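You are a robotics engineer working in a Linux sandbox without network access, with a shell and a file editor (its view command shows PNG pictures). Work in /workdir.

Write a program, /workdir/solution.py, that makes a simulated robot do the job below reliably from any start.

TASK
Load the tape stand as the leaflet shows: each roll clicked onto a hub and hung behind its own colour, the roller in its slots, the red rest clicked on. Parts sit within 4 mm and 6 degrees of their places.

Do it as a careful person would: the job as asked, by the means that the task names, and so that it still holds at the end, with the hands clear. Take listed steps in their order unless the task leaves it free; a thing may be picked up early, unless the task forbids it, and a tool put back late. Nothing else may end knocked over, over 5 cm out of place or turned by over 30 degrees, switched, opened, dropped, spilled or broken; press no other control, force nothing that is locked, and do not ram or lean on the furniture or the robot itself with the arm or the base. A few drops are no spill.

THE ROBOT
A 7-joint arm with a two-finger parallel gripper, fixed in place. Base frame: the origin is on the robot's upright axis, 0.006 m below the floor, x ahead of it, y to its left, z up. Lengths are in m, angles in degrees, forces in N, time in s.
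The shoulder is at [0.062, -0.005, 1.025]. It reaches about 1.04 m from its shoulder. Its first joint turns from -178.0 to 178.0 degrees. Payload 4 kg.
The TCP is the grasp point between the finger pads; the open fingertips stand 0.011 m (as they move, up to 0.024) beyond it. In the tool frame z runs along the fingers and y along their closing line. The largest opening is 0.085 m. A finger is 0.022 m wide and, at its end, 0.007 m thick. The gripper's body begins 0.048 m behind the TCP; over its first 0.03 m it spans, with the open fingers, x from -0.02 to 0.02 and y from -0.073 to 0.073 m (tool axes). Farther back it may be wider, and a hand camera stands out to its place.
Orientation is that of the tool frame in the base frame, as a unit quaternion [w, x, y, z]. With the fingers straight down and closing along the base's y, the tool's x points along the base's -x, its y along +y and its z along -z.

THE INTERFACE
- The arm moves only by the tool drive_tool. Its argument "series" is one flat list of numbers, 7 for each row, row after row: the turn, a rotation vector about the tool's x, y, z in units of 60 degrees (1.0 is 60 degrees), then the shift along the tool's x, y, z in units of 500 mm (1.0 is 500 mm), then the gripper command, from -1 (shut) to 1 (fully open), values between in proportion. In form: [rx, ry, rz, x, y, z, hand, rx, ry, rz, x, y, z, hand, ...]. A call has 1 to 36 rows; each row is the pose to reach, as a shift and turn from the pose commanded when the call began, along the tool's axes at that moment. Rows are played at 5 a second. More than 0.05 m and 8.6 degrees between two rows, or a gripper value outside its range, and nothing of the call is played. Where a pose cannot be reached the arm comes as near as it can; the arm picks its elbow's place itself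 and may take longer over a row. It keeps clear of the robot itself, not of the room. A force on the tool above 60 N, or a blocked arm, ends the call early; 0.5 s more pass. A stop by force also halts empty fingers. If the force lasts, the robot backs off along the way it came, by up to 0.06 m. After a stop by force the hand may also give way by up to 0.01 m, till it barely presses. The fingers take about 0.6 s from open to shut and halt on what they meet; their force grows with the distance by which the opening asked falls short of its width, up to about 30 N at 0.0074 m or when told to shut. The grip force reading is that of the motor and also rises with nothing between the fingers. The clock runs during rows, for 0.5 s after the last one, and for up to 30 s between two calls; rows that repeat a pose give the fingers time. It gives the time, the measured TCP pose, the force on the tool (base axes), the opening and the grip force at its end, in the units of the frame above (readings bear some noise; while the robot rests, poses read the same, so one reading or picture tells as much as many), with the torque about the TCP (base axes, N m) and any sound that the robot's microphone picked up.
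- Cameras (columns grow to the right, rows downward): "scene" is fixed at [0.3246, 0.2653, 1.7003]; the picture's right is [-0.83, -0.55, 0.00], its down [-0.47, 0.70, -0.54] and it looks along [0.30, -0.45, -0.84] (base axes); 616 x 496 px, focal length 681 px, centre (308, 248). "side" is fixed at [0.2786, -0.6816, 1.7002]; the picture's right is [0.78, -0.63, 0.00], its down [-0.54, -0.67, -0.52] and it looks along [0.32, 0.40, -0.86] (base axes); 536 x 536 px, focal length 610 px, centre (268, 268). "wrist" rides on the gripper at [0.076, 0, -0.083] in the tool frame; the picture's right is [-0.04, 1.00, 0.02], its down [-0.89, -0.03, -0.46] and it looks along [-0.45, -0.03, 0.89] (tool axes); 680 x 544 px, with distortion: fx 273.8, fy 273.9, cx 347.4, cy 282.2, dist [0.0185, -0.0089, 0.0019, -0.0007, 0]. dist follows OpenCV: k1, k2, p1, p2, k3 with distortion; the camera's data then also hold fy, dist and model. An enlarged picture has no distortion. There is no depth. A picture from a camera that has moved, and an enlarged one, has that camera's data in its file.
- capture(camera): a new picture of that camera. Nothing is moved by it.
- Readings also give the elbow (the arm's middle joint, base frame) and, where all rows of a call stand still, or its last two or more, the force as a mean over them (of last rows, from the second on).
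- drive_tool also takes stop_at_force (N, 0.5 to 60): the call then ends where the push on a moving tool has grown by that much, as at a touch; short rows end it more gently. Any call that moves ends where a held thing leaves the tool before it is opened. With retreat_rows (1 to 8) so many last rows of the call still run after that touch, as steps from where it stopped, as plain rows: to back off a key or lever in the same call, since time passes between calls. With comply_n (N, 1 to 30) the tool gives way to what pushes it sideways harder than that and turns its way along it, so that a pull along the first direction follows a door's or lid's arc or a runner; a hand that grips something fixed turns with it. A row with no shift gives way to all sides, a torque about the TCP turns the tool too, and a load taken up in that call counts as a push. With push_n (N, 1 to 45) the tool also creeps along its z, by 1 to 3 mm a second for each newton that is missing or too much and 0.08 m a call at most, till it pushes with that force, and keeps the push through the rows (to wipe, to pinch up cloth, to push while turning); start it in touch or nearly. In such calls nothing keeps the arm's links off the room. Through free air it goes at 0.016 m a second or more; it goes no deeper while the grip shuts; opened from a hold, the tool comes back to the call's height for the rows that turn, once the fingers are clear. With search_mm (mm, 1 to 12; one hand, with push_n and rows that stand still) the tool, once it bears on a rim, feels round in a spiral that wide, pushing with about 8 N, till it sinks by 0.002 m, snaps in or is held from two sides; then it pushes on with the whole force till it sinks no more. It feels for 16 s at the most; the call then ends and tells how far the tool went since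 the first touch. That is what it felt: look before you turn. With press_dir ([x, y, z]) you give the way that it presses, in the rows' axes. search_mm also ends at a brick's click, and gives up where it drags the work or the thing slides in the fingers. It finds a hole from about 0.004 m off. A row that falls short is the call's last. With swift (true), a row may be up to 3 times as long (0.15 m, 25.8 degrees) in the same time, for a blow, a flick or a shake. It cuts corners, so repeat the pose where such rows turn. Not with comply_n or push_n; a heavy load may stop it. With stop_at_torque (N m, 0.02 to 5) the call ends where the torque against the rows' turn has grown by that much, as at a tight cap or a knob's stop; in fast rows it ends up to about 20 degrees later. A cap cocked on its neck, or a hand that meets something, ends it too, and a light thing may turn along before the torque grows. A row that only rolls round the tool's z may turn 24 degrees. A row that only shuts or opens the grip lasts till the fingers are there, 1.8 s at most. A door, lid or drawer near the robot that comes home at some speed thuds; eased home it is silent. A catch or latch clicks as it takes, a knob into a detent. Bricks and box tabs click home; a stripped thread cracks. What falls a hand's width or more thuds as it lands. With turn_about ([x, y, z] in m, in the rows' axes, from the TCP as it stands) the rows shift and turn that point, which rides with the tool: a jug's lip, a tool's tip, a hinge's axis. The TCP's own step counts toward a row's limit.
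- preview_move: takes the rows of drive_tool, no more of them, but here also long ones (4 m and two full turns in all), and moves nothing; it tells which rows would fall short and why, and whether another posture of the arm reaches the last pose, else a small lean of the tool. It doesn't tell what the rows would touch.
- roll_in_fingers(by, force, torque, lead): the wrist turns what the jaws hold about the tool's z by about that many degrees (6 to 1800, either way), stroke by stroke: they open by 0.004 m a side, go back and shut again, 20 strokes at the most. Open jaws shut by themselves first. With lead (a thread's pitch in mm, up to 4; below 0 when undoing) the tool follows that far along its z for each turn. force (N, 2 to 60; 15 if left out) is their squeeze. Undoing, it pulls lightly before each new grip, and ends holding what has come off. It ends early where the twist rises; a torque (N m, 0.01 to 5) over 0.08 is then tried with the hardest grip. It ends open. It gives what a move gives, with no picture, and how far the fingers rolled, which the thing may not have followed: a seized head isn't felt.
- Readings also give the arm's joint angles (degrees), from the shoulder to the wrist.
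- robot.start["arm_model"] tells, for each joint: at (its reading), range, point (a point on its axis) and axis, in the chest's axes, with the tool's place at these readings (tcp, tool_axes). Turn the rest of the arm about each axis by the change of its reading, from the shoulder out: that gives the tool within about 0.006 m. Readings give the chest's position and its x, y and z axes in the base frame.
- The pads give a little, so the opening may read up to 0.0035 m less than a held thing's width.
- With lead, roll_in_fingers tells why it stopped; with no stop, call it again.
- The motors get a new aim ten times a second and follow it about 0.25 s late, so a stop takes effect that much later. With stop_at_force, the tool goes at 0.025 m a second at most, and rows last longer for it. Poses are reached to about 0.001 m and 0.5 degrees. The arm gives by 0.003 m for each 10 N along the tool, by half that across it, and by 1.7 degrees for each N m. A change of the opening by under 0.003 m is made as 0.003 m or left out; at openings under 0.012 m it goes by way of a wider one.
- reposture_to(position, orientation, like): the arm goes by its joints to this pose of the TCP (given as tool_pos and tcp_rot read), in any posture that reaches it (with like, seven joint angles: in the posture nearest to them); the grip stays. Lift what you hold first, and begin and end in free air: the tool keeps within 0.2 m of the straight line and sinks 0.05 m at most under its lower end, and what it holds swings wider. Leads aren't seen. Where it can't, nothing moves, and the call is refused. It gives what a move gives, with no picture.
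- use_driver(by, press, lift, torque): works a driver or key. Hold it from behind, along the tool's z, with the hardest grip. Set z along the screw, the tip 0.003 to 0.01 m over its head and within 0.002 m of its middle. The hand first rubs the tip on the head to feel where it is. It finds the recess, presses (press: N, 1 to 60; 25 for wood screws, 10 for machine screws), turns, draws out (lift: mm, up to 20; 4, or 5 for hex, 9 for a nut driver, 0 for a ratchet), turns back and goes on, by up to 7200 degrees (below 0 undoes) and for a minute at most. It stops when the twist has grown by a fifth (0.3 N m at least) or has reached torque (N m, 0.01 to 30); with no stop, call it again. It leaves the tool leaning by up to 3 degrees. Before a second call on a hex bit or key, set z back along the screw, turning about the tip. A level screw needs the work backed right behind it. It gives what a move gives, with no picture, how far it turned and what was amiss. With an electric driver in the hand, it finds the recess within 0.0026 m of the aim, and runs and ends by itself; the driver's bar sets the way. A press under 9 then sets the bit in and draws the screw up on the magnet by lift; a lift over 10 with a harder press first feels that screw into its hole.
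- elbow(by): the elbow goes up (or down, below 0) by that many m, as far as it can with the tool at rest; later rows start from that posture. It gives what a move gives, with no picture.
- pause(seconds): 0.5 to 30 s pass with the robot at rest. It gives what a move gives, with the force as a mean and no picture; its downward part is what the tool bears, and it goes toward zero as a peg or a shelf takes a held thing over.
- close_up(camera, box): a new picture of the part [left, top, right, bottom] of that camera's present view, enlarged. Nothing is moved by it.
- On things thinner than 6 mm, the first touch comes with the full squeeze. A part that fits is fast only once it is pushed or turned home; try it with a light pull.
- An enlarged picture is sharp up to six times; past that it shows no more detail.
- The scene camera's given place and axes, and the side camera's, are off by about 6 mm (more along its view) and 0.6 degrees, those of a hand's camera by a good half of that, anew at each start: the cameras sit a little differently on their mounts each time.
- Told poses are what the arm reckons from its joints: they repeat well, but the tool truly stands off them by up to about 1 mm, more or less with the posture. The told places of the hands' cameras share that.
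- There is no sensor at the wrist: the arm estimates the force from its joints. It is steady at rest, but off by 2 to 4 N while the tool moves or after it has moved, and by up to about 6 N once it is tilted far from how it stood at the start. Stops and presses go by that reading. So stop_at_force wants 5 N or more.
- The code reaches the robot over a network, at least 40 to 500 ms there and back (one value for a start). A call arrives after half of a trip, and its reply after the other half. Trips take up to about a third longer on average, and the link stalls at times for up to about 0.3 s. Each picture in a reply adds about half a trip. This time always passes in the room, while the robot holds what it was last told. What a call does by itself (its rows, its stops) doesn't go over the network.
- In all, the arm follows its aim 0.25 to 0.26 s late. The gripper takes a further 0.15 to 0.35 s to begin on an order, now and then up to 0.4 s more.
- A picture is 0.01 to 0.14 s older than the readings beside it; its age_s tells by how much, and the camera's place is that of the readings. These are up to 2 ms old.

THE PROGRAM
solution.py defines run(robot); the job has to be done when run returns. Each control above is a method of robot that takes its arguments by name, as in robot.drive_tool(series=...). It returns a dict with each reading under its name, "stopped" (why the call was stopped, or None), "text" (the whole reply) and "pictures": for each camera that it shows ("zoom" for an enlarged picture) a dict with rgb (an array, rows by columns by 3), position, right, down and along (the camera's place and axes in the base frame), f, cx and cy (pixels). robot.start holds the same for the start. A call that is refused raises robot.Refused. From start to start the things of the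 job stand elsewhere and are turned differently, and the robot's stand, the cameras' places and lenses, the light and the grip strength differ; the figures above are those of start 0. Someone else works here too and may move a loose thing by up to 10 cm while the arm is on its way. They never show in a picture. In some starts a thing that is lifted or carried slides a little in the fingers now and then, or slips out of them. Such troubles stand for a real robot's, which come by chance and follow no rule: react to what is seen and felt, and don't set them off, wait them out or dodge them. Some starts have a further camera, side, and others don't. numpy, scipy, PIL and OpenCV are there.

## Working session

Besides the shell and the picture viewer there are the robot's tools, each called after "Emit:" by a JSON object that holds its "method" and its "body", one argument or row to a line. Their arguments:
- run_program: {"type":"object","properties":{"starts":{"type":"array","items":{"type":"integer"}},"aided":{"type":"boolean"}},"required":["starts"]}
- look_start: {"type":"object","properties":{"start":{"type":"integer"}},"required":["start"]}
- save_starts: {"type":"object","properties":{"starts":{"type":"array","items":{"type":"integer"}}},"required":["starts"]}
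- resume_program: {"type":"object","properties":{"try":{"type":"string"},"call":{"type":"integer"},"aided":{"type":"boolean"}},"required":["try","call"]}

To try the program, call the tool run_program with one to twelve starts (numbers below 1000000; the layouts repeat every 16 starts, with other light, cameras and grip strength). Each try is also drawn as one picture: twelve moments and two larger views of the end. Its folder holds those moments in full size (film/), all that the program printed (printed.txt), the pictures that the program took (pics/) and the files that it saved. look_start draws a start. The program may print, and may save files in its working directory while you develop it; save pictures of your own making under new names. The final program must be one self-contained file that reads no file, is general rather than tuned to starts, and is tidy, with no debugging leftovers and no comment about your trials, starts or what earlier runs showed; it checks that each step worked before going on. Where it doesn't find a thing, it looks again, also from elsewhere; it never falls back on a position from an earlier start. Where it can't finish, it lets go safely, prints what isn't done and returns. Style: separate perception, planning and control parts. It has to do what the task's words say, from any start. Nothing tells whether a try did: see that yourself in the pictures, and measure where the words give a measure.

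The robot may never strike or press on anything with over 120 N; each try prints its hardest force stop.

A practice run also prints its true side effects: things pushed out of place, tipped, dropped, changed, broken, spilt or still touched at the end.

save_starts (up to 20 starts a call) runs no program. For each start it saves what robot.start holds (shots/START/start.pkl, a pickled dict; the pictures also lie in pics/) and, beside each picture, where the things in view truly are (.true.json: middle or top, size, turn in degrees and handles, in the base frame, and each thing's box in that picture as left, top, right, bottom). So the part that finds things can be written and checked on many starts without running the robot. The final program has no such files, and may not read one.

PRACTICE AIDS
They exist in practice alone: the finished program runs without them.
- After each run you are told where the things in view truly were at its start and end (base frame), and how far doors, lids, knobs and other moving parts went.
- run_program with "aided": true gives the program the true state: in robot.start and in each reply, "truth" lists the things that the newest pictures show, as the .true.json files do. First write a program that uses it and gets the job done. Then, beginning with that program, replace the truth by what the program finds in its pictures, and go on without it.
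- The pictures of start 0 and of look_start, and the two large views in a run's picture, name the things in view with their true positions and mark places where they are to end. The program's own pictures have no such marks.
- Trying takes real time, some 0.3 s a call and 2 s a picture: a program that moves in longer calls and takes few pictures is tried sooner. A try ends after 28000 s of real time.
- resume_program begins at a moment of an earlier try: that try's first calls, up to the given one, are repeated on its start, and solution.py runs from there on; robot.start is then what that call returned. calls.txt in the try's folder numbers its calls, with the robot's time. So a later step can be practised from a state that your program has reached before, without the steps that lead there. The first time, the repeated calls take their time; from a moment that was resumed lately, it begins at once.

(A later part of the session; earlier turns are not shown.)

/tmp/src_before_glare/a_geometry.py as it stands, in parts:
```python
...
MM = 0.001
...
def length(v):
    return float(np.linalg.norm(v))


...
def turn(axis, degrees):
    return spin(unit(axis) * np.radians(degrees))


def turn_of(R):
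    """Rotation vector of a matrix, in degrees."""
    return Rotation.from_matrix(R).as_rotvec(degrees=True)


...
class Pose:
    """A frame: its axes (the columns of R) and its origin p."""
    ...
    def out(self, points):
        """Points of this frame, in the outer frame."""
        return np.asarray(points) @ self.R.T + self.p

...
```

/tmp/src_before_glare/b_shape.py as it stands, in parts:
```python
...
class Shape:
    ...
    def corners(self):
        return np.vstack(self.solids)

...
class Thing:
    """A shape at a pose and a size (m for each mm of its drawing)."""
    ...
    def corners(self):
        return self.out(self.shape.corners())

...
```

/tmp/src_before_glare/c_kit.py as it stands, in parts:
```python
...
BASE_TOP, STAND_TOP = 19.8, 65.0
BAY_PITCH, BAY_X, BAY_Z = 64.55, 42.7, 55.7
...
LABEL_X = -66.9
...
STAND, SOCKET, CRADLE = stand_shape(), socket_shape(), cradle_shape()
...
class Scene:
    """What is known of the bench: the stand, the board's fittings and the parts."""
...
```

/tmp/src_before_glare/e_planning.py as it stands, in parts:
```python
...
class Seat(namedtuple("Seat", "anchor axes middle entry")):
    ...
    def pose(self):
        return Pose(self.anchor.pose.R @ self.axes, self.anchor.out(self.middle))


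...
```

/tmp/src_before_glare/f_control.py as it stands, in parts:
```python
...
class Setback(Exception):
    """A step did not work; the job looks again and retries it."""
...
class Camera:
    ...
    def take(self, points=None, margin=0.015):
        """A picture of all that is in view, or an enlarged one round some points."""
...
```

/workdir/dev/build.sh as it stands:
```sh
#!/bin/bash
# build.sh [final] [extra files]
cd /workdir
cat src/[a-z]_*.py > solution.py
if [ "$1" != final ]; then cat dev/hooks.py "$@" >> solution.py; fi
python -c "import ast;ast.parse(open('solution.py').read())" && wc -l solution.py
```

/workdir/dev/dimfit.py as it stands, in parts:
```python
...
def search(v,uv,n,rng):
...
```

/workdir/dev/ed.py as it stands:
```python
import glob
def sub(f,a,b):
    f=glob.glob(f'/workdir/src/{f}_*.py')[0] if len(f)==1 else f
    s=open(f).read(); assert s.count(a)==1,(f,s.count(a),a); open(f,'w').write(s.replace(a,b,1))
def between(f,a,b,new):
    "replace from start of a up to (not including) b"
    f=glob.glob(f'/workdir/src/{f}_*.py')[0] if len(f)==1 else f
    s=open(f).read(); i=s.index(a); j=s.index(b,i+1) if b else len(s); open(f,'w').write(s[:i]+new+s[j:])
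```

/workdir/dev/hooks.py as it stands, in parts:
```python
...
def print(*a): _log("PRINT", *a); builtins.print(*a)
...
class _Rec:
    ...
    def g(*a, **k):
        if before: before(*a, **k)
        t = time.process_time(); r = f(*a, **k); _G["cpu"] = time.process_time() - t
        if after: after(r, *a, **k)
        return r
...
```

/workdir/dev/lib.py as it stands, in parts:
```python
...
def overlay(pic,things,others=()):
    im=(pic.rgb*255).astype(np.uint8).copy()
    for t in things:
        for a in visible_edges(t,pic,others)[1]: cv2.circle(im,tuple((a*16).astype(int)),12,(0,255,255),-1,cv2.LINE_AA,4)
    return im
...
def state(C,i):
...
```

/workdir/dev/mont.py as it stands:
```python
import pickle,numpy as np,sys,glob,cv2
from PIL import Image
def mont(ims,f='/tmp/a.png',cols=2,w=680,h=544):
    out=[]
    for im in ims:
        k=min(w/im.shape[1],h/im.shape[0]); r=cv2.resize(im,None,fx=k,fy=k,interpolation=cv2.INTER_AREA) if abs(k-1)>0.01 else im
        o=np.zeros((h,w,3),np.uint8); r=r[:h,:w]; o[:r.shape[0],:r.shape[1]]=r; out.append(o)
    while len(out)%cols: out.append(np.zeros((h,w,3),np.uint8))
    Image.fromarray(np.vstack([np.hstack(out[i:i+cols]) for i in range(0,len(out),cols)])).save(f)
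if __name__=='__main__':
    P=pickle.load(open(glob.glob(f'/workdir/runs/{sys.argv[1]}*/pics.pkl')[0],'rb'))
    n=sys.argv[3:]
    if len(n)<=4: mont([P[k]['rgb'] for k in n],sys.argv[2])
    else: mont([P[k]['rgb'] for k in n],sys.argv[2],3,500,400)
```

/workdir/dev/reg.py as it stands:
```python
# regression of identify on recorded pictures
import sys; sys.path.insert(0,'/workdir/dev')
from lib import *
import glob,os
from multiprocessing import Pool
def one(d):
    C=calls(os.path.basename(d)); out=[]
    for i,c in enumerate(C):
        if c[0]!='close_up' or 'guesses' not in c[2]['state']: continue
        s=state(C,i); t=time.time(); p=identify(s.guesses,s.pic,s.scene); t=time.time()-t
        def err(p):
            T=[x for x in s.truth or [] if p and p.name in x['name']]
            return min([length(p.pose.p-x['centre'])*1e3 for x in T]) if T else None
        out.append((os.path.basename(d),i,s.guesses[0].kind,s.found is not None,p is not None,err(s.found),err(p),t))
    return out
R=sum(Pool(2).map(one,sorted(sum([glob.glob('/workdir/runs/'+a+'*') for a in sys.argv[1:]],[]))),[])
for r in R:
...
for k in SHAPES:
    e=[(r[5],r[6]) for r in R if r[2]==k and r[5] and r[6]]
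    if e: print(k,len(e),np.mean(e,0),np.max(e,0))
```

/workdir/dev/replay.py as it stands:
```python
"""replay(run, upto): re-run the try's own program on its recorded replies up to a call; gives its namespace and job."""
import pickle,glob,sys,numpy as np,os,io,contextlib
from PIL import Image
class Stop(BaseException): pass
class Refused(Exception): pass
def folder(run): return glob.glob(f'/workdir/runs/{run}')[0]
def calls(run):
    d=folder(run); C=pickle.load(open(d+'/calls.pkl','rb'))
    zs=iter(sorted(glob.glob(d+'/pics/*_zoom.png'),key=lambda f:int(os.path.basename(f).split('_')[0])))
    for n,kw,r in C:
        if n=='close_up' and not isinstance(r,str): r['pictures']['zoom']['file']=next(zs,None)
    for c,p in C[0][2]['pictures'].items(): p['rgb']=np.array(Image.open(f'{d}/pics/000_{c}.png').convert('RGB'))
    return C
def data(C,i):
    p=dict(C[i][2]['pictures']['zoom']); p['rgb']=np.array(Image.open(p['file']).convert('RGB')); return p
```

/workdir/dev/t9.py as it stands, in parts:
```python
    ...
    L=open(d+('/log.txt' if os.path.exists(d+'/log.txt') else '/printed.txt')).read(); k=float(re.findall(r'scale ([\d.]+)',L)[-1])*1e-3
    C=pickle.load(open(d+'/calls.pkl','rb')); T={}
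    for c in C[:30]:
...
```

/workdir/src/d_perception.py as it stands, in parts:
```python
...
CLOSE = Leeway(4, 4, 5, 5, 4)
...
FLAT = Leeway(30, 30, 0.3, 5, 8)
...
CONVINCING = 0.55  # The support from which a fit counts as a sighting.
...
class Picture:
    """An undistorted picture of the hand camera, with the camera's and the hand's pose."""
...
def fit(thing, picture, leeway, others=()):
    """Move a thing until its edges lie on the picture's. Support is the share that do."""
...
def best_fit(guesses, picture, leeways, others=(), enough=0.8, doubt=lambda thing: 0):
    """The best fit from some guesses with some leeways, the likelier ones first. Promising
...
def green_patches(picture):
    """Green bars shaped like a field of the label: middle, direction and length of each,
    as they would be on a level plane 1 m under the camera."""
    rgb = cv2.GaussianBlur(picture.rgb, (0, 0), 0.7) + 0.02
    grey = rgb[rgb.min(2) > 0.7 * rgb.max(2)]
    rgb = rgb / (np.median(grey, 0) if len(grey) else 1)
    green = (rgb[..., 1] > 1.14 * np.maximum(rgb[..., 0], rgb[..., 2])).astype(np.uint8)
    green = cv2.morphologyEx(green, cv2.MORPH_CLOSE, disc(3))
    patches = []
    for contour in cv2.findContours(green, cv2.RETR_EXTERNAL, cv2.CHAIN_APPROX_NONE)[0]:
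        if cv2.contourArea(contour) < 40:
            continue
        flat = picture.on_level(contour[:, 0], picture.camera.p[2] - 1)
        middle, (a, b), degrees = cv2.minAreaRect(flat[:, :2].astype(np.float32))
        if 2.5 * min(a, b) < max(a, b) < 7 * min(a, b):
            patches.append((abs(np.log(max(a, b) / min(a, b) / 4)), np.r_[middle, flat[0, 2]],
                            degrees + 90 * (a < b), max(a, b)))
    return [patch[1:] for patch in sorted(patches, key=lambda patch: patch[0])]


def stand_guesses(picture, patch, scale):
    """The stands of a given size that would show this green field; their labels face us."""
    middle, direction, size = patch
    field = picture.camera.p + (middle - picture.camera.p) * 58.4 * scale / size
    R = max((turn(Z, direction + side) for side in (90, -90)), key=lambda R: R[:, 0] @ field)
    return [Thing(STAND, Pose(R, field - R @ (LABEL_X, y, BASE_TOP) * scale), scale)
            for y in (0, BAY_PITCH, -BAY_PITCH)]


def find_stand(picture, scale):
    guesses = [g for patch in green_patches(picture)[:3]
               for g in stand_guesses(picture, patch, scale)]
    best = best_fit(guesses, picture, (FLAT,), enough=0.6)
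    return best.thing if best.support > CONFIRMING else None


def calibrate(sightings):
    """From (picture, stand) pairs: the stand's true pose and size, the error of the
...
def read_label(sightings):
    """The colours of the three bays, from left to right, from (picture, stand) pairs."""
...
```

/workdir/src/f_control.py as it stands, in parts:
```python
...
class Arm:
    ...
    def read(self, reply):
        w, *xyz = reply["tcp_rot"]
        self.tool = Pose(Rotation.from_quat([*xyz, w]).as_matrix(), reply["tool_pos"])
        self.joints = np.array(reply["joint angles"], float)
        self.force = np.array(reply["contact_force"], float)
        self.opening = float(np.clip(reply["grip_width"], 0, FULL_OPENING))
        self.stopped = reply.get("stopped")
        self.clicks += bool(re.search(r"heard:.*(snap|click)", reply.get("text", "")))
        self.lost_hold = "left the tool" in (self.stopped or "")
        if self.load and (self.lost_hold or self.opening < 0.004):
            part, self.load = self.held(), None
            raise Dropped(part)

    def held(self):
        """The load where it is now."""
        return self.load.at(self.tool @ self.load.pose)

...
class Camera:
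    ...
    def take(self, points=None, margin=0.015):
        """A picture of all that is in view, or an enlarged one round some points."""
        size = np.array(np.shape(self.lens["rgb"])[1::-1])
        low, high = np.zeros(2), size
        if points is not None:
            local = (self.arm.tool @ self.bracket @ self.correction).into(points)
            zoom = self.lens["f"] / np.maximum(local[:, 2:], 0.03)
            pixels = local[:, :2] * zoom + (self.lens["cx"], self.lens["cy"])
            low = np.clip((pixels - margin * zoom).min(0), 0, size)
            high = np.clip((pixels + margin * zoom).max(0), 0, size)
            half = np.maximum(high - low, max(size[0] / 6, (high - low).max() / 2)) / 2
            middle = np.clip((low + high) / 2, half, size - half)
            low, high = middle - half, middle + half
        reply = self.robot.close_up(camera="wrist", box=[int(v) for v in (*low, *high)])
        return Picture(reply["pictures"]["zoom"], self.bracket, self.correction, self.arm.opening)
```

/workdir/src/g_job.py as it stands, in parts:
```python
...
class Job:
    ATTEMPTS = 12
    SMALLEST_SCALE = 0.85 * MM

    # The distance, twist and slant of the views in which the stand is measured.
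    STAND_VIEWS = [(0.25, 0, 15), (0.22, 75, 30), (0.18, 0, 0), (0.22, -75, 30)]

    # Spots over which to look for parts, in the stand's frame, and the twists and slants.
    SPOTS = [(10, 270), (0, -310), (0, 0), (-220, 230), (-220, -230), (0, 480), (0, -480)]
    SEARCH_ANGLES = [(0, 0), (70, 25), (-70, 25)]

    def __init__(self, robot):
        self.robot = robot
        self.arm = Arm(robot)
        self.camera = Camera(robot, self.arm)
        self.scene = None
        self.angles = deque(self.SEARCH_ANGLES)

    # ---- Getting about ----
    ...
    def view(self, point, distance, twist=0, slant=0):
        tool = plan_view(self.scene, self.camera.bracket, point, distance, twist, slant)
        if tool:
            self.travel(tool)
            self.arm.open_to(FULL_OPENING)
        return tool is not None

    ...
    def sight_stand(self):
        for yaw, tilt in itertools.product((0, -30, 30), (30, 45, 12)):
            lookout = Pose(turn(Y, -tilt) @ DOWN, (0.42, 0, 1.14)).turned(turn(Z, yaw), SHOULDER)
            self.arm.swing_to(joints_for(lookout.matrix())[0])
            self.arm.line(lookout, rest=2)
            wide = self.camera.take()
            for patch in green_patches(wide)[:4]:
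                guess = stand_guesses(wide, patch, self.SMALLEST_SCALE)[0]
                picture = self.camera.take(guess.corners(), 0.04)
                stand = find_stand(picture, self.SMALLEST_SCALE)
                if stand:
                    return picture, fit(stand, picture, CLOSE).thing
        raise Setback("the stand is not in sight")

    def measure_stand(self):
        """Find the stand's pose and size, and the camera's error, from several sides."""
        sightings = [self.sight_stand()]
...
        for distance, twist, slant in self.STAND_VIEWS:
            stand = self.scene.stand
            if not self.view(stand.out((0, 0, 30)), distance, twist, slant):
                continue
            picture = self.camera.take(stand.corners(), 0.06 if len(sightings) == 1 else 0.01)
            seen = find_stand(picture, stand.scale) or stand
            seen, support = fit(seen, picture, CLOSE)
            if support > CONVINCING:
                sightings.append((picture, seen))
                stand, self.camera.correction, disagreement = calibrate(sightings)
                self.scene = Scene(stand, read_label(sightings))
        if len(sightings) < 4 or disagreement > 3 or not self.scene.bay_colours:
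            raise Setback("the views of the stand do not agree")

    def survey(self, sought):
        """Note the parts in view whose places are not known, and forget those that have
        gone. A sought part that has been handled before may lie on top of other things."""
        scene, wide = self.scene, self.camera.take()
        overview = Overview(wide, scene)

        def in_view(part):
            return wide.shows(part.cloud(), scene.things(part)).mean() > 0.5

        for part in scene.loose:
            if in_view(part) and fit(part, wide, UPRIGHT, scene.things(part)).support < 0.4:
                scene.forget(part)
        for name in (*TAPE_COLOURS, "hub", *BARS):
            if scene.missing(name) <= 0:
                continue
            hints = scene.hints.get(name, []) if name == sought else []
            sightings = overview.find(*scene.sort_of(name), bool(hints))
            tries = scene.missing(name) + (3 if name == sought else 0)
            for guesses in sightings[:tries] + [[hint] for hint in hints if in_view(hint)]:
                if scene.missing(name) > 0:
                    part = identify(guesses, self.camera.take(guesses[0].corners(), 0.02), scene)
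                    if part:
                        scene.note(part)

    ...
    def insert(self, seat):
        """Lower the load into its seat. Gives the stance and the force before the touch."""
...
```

```bash
cd /workdir/dev && export OMP_NUM_THREADS=1; sed -i 's/if r\[3\]!=r\[4\] or (r\[6\] or 0)>3.5 or r\[7\]>5: print(r)/if r[3]!=r[4] or (r[6] or 0)>6: print(*r[:5],r[6] and round(r[6]),end="; ")/; s/Pool(4)/Pool(2)/' reg.py; python reg.py 013 014 2>&1 | sed 's/_start/ /g' | cut -c1-1500; cd ..; dev/build.sh
```

```text
014 119 55 roll True False None; 014 119 79 roll True False None; 014 119 113 roll True False None; 014 119 125 roll True False None; 014 119 134 roll True False None; 014 119 138 roll True False None; 014 119 151 roll True False None; 014 119 155 roll True False None; 014 119 168 roll True False None; 014 119 172 roll True False None; 014 119 185 roll True False None; 014 119 190 roll True False None; 014 119 203 roll True False None; 014 119 207 roll True False None; 014 119 220 roll True False None; 014 119 224 roll True False None; 014 119 237 roll True False None; 014 119 241 roll True False None; 014 119 254 roll True False None; 014 119 258 roll True False None; 
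2069 solution.py
```

Emit:
{"method": "run_program", "body": {
  "starts": [119,2007,3007,3032,3046,3022]
}}

```text
start 119: the program ran to its end; ended at 451 s after 289 calls; force stops 0; side effects: none; picture: runs/021_start119/film.png
truly, at the start (base frame, m): tape hub middle [0.602, 0.046, 0.791], turned -94.0 degrees; tape hub middle [0.607, 0.131, 0.791], turned -94.0 degrees; tape hub middle [0.613, 0.216, 0.791], turned -94.0 degrees; guide roller middle [0.562, -0.424, 0.781], turned -4.0 degrees; pink marking tape roll middle [0.724, 0.114, 0.776], turned 177.0 degrees; green marking tape roll middle [0.743, 0.224, 0.776], turned 86.0 degrees; orange marking tape roll middle [0.712, 0.031, 0.776], turned 83.0 degrees; red tape rest middle [0.692, -0.431, 0.774], turned 103.0 degrees; tape stand base middle [0.635, -0.147, 0.799], turned -94.0 degrees; tape stand parts board middle [0.65, -0.148, 0.767], turned -94.0 degrees
truly, at the end (base frame, m): tape hub middle [0.674, -0.214, 0.822], turned -3.0 degrees; tape hub middle [0.678, -0.15, 0.822], turned 176.0 degrees; tape hub middle [0.682, -0.086, 0.822], turned 176.0 degrees; guide roller middle [0.622, -0.147, 0.808], turned 176.0 degrees; pink marking tape roll middle [0.682, -0.086, 0.822], turned 176.0 degrees; green marking tape roll middle [0.678, -0.15, 0.822], turned -4.0 degrees; orange marking tape roll middle [0.674, -0.214, 0.822], turned 177.0 degrees; red tape rest middle [0.59, -0.144, 0.812], turned -94.0 degrees; tape stand base middle [0.635, -0.147, 0.799], turned -94.0 degrees; tape stand parts board middle [0.65, -0.148, 0.767], turned -94.0 degrees; tape stand leaflet middle [0.928, -0.204, 0.879], turned -88.0 degrees
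The tape stand is loaded.

start 2007: the program ran to its end; ended at 449 s after 294 calls; force stops 0; side effects: none; picture: runs/021_start2007/film.png
truly, at the start (base frame, m): tape hub middle [0.602, 0.046, 0.791], turned -94.0 degrees; tape hub middle [0.607, 0.131, 0.791], turned -94.0 degrees; tape hub middle [0.613, 0.216, 0.791], turned -94.0 degrees; guide roller middle [0.562, -0.424, 0.781], turned -4.0 degrees; pink marking tape roll middle [0.724, 0.114, 0.776], turned 177.0 degrees; green marking tape roll middle [0.743, 0.224, 0.776], turned 86.0 degrees; orange marking tape roll middle [0.712, 0.031, 0.776], turned 83.0 degrees; red tape rest middle [0.692, -0.431, 0.774], turned 103.0 degrees
truly, at the end (base frame, m): tape hub middle [0.674, -0.214, 0.822], turned -4.0 degrees; tape hub middle [0.678, -0.149, 0.822], turned 176.0 degrees; tape hub middle [0.682, -0.085, 0.822], turned 176.0 degrees; guide roller middle [0.622, -0.146, 0.808], turned 176.0 degrees; pink marking tape roll middle [0.682, -0.085, 0.822], turned 176.0 degrees; green marking tape roll middle [0.678, -0.149, 0.822], turned -4.0 degrees; orange marking tape roll middle [0.674, -0.214, 0.822], turned 176.0 degrees; red tape rest middle [0.59, -0.144, 0.812], turned -94.0 degrees; tape stand base middle [0.635, -0.147, 0.799], turned -94.0 degrees; tape stand parts board middle [0.65, -0.148, 0.767], turned -94.0 degrees; tape stand leaflet middle [0.928, -0.204, 0.879], turned -88.0 degrees
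The tape stand is loaded.

start 3007: the program ran to its end; ended at 416 s after 265 calls; force stops 0; side effects: none; picture: runs/021_start3007/film.png
truly, at the start (base frame, m): tape hub middle [0.576, 0.1, 0.776], turned -82.0 degrees; tape hub middle [0.564, 0.185, 0.776], turned -82.0 degrees; tape hub middle [0.551, 0.269, 0.776], turned -82.0 degrees; guide roller middle [0.633, -0.367, 0.766], turned 8.0 degrees; pink marking tape roll middle [0.711, 0.102, 0.761], turned -174.0 degrees; green marking tape roll middle [0.696, 0.194, 0.761], turned 55.0 degrees; orange marking tape roll middle [0.653, 0.307, 0.761], turned -113.0 degrees; red tape rest middle [0.795, -0.364, 0.76], turned -30.0 degrees
truly, at the end (base frame, m): tape hub middle [0.699, -0.139, 0.808], turned 8.0 degrees; tape hub middle [0.69, -0.075, 0.808], turned -172.0 degrees; tape hub middle [0.681, -0.012, 0.808], turned -171.0 degrees; guide roller middle [0.635, -0.083, 0.794], turned 8.0 degrees; pink marking tape roll middle [0.681, -0.012, 0.808], turned -171.0 degrees; green marking tape roll middle [0.69, -0.075, 0.808], turned 8.0 degrees; orange marking tape roll middle [0.699, -0.139, 0.808], turned -172.0 degrees; red tape rest middle [0.603, -0.088, 0.798], turned -82.0 degrees; tape stand base middle [0.647, -0.081, 0.784], turned -82.0 degrees; tape stand parts board middle [0.662, -0.079, 0.752], turned -82.0 degrees; tape stand leaflet middle [0.921, -0.014, 0.879], turned -84.0 degrees
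The tape stand is loaded.

start 3032: the program ran to its end; ended at 491 s after 239 calls; force stops 0; side effects: none; picture: runs/021_start3032/film.png
truly, at the start (base frame, m): tape hub middle [0.61, -0.076, 0.876], turned -88.0 degrees; tape hub middle [0.608, 0.013, 0.876], turned -88.0 degrees; tape hub middle [0.605, 0.102, 0.876], turned -175.0 degrees; guide roller middle [0.613, -0.569, 0.865], turned 2.0 degrees; pink marking tape roll middle [0.718, 0.022, 0.86], turned -125.0 degrees; green marking tape roll middle [0.72, 0.098, 0.86], turned -116.0 degrees; orange marking tape roll middle [0.723, -0.08, 0.86], turned -74.0 degrees; red tape rest middle [0.733, -0.629, 0.858], turned 99.0 degrees
truly, at the end (base frame, m): tape hub middle [0.61, -0.076, 0.876], turned -88.0 degrees; tape hub middle [0.608, 0.013, 0.876], turned -88.0 degrees; tape hub middle [0.605, 0.102, 0.876], turned -175.0 degrees; guide roller middle [0.613, -0.569, 0.865], turned 2.0 degrees; pink marking tape roll middle [0.718, 0.022, 0.86], turned -125.0 degrees; green marking tape roll middle [0.72, 0.098, 0.86], turned -116.0 degrees; orange marking tape roll middle [0.723, -0.08, 0.86], turned -74.0 degrees; red tape rest middle [0.733, -0.629, 0.858], turned 99.0 degrees
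Trying again: the views of the stand do not agree.
Trying again: the views of the stand do not agree.
Trying again: the views of the stand do not agree.
Trying again: the views of the stand do not agree.
Trying again: the views of the stand do not agree.
Trying again: the views of the stand do not agree.
Trying again: the views of the stand do not agree.
Trying again: the views of the stand do not agree.
Trying again: the views of the stand do not agree.
Trying again: the views of the stand do not agree.
Trying again: the views of the stand do not agree.
Trying again: the views of the stand do not agree.
Not done: the stand was not found, so nothing is loaded.

start 3046: the program ran to its end; ended at 531 s after 309 calls; force stops 0; side effects: none; picture: runs/021_start3046/film.png
truly, at the start (base frame, m): tape hub middle [0.542, 0.077, 0.696], turned -84.0 degrees; tape hub middle [0.535, 0.155, 0.696], turned -84.0 degrees; tape hub middle [0.527, 0.233, 0.696], turned -84.0 degrees; guide roller middle [0.575, -0.355, 0.687], turned 6.0 degrees; pink marking tape roll middle [0.656, 0.239, 0.682], turned -50.0 degrees; green marking tape roll middle [0.664, 0.096, 0.682], turned 40.0 degrees; orange marking tape roll middle [0.63, 0.167, 0.682], turned -158.0 degrees; red tape rest middle [0.656, -0.376, 0.681], turned -119.0 degrees
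truly, at the end (base frame, m): tape hub middle [0.646, -0.147, 0.725], turned 6.0 degrees; tape hub middle [0.639, -0.089, 0.725], turned 6.0 degrees; tape hub middle [0.634, -0.03, 0.725], turned -174.0 degrees; guide roller middle [0.588, -0.094, 0.712], turned 5.0 degrees; pink marking tape roll middle [0.634, -0.03, 0.725], turned 6.0 degrees; green marking tape roll middle [0.639, -0.089, 0.725], turned -174.0 degrees; orange marking tape roll middle [0.646, -0.147, 0.725], turned -174.0 degrees; red tape rest middle [0.559, -0.097, 0.716], turned 96.0 degrees; tape stand base middle [0.6, -0.093, 0.703], turned -84.0 degrees; tape stand parts board middle [0.614, -0.092, 0.674], turned -84.0 degrees; tape stand leaflet middle [0.855, -0.04, 0.79], turned -82.0 degrees
Trying again: the pink is not where it was.
The tape stand is loaded.

start 3022: the program ran to its end; ended at 491 s after 297 calls; force stops 0; side effects: none; picture: runs/021_start3022/film.png
truly, at the start (base frame, m): tape hub middle [0.602, 0.004, 0.782], turned 100.0 degrees; tape hub middle [0.608, 0.091, 0.782], turned 73.0 degrees; tape hub middle [0.613, 0.178, 0.782], turned -43.0 degrees; guide roller middle [0.56, -0.475, 0.772], turned -4.0 degrees; pink marking tape roll middle [0.724, 0.069, 0.766], turned 155.0 degrees; green marking tape roll middle [0.713, -0.02, 0.766], turned -124.0 degrees; orange marking tape roll middle [0.708, 0.183, 0.766], turned -40.0 degrees; red tape rest middle [0.656, -0.554, 0.765], turned -138.0 degrees
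truly, at the end (base frame, m): tape hub middle [0.674, -0.261, 0.814], turned 176.0 degrees; tape hub middle [0.68, -0.195, 0.814], turned -4.0 degrees; tape hub middle [0.683, -0.13, 0.814], turned -4.0 degrees; guide roller middle [0.622, -0.191, 0.799], turned 176.0 degrees; pink marking tape roll middle [0.683, -0.13, 0.814], turned 176.0 degrees; green marking tape roll middle [0.68, -0.195, 0.814], turned 176.0 degrees; orange marking tape roll middle [0.674, -0.261, 0.814], turned -4.0 degrees; red tape rest middle [0.589, -0.19, 0.804], turned 86.0 degrees; tape stand base middle [0.635, -0.193, 0.79], turned -94.0 degrees; tape stand parts board middle [0.65, -0.194, 0.757], turned -94.0 degrees; tape stand leaflet middle [0.924, -0.186, 0.887], turned -96.0 degrees
The tape stand is loaded.
```

```bash
cd /workdir && head -12 runs/021_start3032/log.txt | cut -c1-170; head -4 runs/020_start3032/log.txt | cut -c1-170; cat > /tmp/t.py <<'EOF'
import sys; sys.path.insert(0,'/workdir/dev')
from lib import *
C=calls('021_start3032'); ims=[]
for i,c in enumerate(C[:24]):
    if c[0]=='close_up':
        s=state(C,i); st=find_stand(s.pic,0.85*MM) if c[1]['box']!=[0,0,680,544] else None
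        if st: f=fit(st,s.pic,CLOSE); print(i,c[1]['box'],round(f.support,2),f.thing.pose.p,turn_of(f.thing.pose.R),[round(best_fit([g],s.pic,(FLAT,)).support,2) for p in green_patches(s.pic)[:3] for g in stand_guesses(s.pic,p,.85*MM)])
        ims.append(overlay(s.pic,[f.thing] if st else []))
mont(ims[:6],cols=3,w=420,h=340)
EOF
python /tmp/t.py
```

```text
[1 0s] REFUSED reposture_to it found no way there; nothing moved
[9 14s] calib 2 sup 0.75 [  21.9 -258.4 1193. ] scale -0.0312 [291.9 401.5  42.9] [ 1.6  0.6 10.1] worst 18.84
[9 14s] PRINT Trying again: the views of the stand do not agree.
[29 52s] PRINT Trying again: the views of the stand do not agree.
[50 96s] PRINT Trying again: the views of the stand do not agree.
[71 140s] PRINT Trying again: the views of the stand do not agree.
[92 184s] PRINT Trying again: the views of the stand do not agree.
[113 228s] PRINT Trying again: the views of the stand do not agree.
[134 272s] PRINT Trying again: the views of the stand do not agree.
[155 316s] PRINT Trying again: the views of the stand do not agree.
[176 359s] PRINT Trying again: the views of the stand do not agree.
[197 403s] PRINT Trying again: the views of the stand do not agree.
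[1 0s] REFUSED reposture_to it found no way there; nothing moved
[9 14s] calib 2 sup 0.83 [ 665.  -271.5  852.8] scale 1.0425 [-1.8  1.9 -0.5] [ 0.2 -0.2  0.1] worst 0.09
[13 23s] calib 3 sup 0.82 [ 663.1 -273.6  853.7] scale 1.0388 [0.5 2.  0.1] [ 0.2 -0.1  0.2] worst 0.32
[17 32s] calib 4 sup 0.83 [ 663.  -273.6  852.6] scale 1.0394 [0.6 2.4 0.9] [ 0.2 -0.1  0.2] worst 0.33
6 [392, 61, 598, 232] 0.84 [ 0.6249 -0.223   0.926 ] [-0.0425  0.1531  1.8295] [0.85, 0.57, 0.41]
9 [189, 61, 499, 355] 0.75 [1.7925 0.0489 0.1294] [  0.288    1.9952 -22.9552] [0.76, 0.86, 0.69, 0.84, 0.43, 0.46]
13 [391, 60, 602, 234] 0.89 [ 0.1687 -0.5079  0.858 ] [-0.1287 -1.1878 -8.2673] [0.89, 0.57, 0.47]
```

View /tmp/a.png

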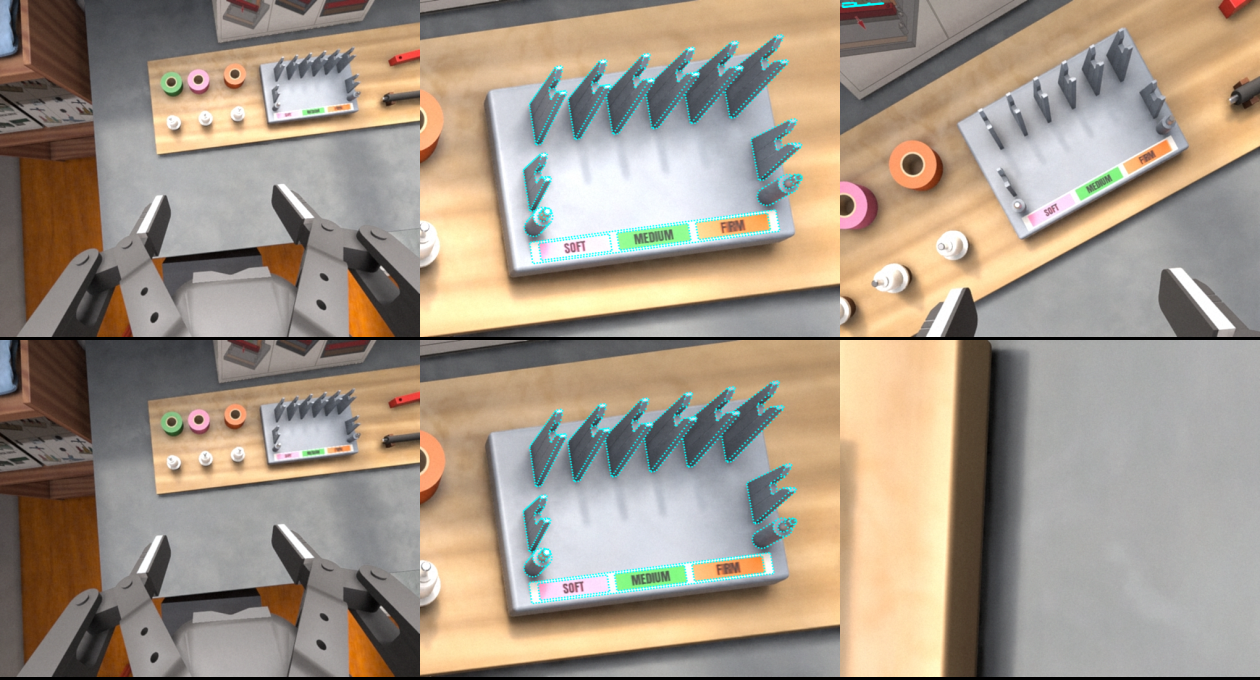

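```bash
cd /workdir && cat > /tmp/e.py <<'EOF'
import sys; sys.path.insert(0,'/workdir/dev')
from ed import *
between('d','def stand_guesses(','    best = best_fit(guesses, picture, (FLAT,)','''def stand_guesses(picture, scale):
    """For each green field, the stands of a given size that would show it, with their labels
    facing us. A field that would be far away is part of a drawing on the leaflet."""
    guesses, eye = [], picture.camera.p
    for middle, direction, size in green_patches(picture):
        field = eye + (middle - eye) * 58.4 * scale / size
        R = max((turn(Z, direction + side) for side in (90, -90)), key=lambda R: R[:, 0] @ field)
        if length(field - eye) < 0.8:
            guesses.append([Thing(STAND, Pose(R, field - R @ (LABEL_X, y, BASE_TOP) * scale), scale)
                            for y in (0, BAY_PITCH, -BAY_PITCH)])
    return guesses[:4]


def find_stand(picture, scale):
    guesses = sum(stand_guesses(picture, scale), [])
''')
sub('d','(FLAT,), enough=0.6)','(FLAT,), enough=0.7)')
sub('g','''            wide = self.camera.take()
            for patch in green_patches(wide)[:4]:
                guess = stand_guesses(wide, patch, self.SMALLEST_SCALE)[0]
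''','''            for guess, *_ in stand_guesses(self.camera.take(), self.SMALLEST_SCALE):
''')
between('g','        sightings = [self.sight_stand()]','    def survey(','''        self.camera.correction = Pose()
        sightings = [self.sight_stand()]
        self.scene = Scene(sightings[0][1], read_label(sightings))
        for how in self.STAND_VIEWS:
            stand = self.scene.stand
            if len(sightings) == 5 or not self.view(stand.out((0, 0, 30)), *how):
                continue
            picture = self.camera.take(stand.corners(), 0.06 if len(sightings) == 1 else 0.01)
            seen, support = fit(find_stand(picture, stand.scale) or stand, picture, CLOSE)
            stand, correction, disagreement = calibrate(sightings + [(picture, seen)])
            if support > CONVINCING and disagreement < 3 and 0.6 < stand.scale / MM < 1.4:
                sightings.append((picture, seen))
                self.scene, self.camera.correction = Scene(stand, read_label(sightings)), correction
        if len(sightings) < 4 or not self.scene.bay_colours:
            self.lookouts.rotate(-1)
            raise Setback("the views of the stand do not agree")

''')
sub('g','''    STAND_VIEWS = [(0.25, 0, 15), (0.22, 75, 30), (0.18, 0, 0), (0.22, -75, 30)]
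''','''    STAND_VIEWS = [(0.25, 0, 15), (0.22, 75, 30), (0.18, 0, 0), (0.22, -75, 30),
                   (0.24, 45, 20), (0.24, -45, 20)]
''')
sub('g','''        self.angles = deque(self.SEARCH_ANGLES)
''','''        self.lookouts = deque(itertools.product((0, -30, 30), (30, 45, 12)))
        self.angles = deque(self.SEARCH_ANGLES)
''')
sub('g','for yaw, tilt in itertools.product((0, -30, 30), (30, 45, 12)):','for yaw, tilt in self.lookouts:')
sub('f','''        self.clicks += bool(re.search(r"heard:.*(snap|click)", reply.get("text", "")))
''','''        self.listen(reply)
''')
sub('f','''    def held(self):''','''    def listen(self, reply):
        self.clicks += bool(re.search(r"heard:.*(snap|click)", reply.get("text", "")))

    def held(self):''')
sub('f','''        return Picture(reply["pictures"]''','''        self.arm.listen(reply)
        return Picture(reply["pictures"]''')
EOF
python /tmp/e.py; cat > /tmp/t.py <<'EOF'
import sys; sys.path.insert(0,'/workdir/dev')
from lib import *
import os,collections
H=collections.Counter(); R=collections.Counter(); D=[]
for d in sorted(glob.glob('/workdir/runs/0[12]*')):
    if not os.path.exists(d+'/calls.pkl'): continue
    n=os.path.basename(d); C=calls(n)
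    for i,c in enumerate(C):
        if isinstance(c[2],str): R[c[0],c[2][:40],i==1]+=1; continue
        for l in c[2].get('text','').split('\n'):
            if 'heard' in l: H[c[0],re.sub(r'[-\d.]+','#',l)[:90]]+=1
    i=[i for i,c in enumerate(C) if c[0]=='close_up'][0]
    if 'state' in C[i][2]:
        s=state(C,i); g=stand_guesses(s.pic,.85*MM); D.append((round(length(g[0][0].pose.p-s.pic.camera.p),2) if g else 9,len(g),n))
for k in H.most_common(12): print(k)
print(R); D.sort(); print(D[:3],D[-5:])
EOF
python /tmp/t.py; dev/build.sh
```

```text
(('drive_tool', 'heard: snap'), 196)
(('reposture_to', 'heard: thud'), 2)
(('drive_tool', 'heard: thud'), 2)
(('drive_tool', 'heard: thud, thud'), 1)
Counter({('reposture_to', 'it found no way there; nothing moved', True): 2})
[(0.38, 1, '012_start5'), (0.38, 2, '014_start114'), (0.39, 1, '010_start5')] [(0.75, 2, '014_start116'), (0.75, 2, '021_start119'), (0.77, 2, '020_start2071'), (0.79, 2, '020_start3022'), (0.79, 2, '021_start3022')]
2077 solution.py
```

```bash
cd /workdir && cat > /tmp/e.py <<'EOF'
import sys; sys.path.insert(0,'/workdir/dev')
from ed import *
between('d','            patches.append((abs(np.log','\n\ndef stand_guesses','''            patches.append((np.r_[middle, flat[0, 2]], degrees + 90 * (a < b), max(a, b)))
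    return sorted(patches, key=lambda patch: -patch[2])
''')
sub('d','''"""Green bars shaped like a field of the label: middle, direction and length of each,
    as they would be on a level plane 1 m under the camera."""''','''"""Green bars shaped like a field of the label, longest first: middle, direction and
    length of each, as they would be on a level plane 1 m under the camera."""''')
sub('d','if length(field - eye) < 0.8:','if length(field - eye) < 1:')
sub('d','return guesses[:4]','return guesses[:5]')
EOF
python /tmp/e.py; cat > /tmp/t.py <<'EOF'
import sys; sys.path.insert(0,'/workdir/dev')
from lib import *
import os
for d in sorted(glob.glob('/workdir/runs/02[01]*')+glob.glob('/workdir/runs/014*')):
    n=os.path.basename(d); C=calls(n); I=[i for i,c in enumerate(C) if c[0]=='close_up' and c[1]['box']!=[0,0,680,544]]
    I=[i for i in I if C[i][2]['state']['scene']][:1]; o=[]
    for i in I:
        s=state(C,i); st=find_stand(s.pic,.85*MM); o.append(st and round(length(st.pose.p-s.scene.stand.pose.p),2))
    print(n[9:],*o,end='; ')
EOF
python /tmp/t.py; dev/build.sh
```

```text
112 0.01; 113 0.04; 114 0.02; 115 0.0; 116 0.05; 117 0.03; 118 0.02; 119 0.03; 120 0.04; 121 0.02; 122 0.02; 124 0.02; 15 0.03; 17 0.04; 2007 0.03; 2071 0.03; 3007 0.03; 3015 0.03; 3022 0.04; 3032 0.04; 3044 0.05; 3046 0.02; 119 0.03; 2007 0.03; 3007 0.03; 3022 0.04; 3032 0.04; 3046 0.02; 2076 solution.py
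```

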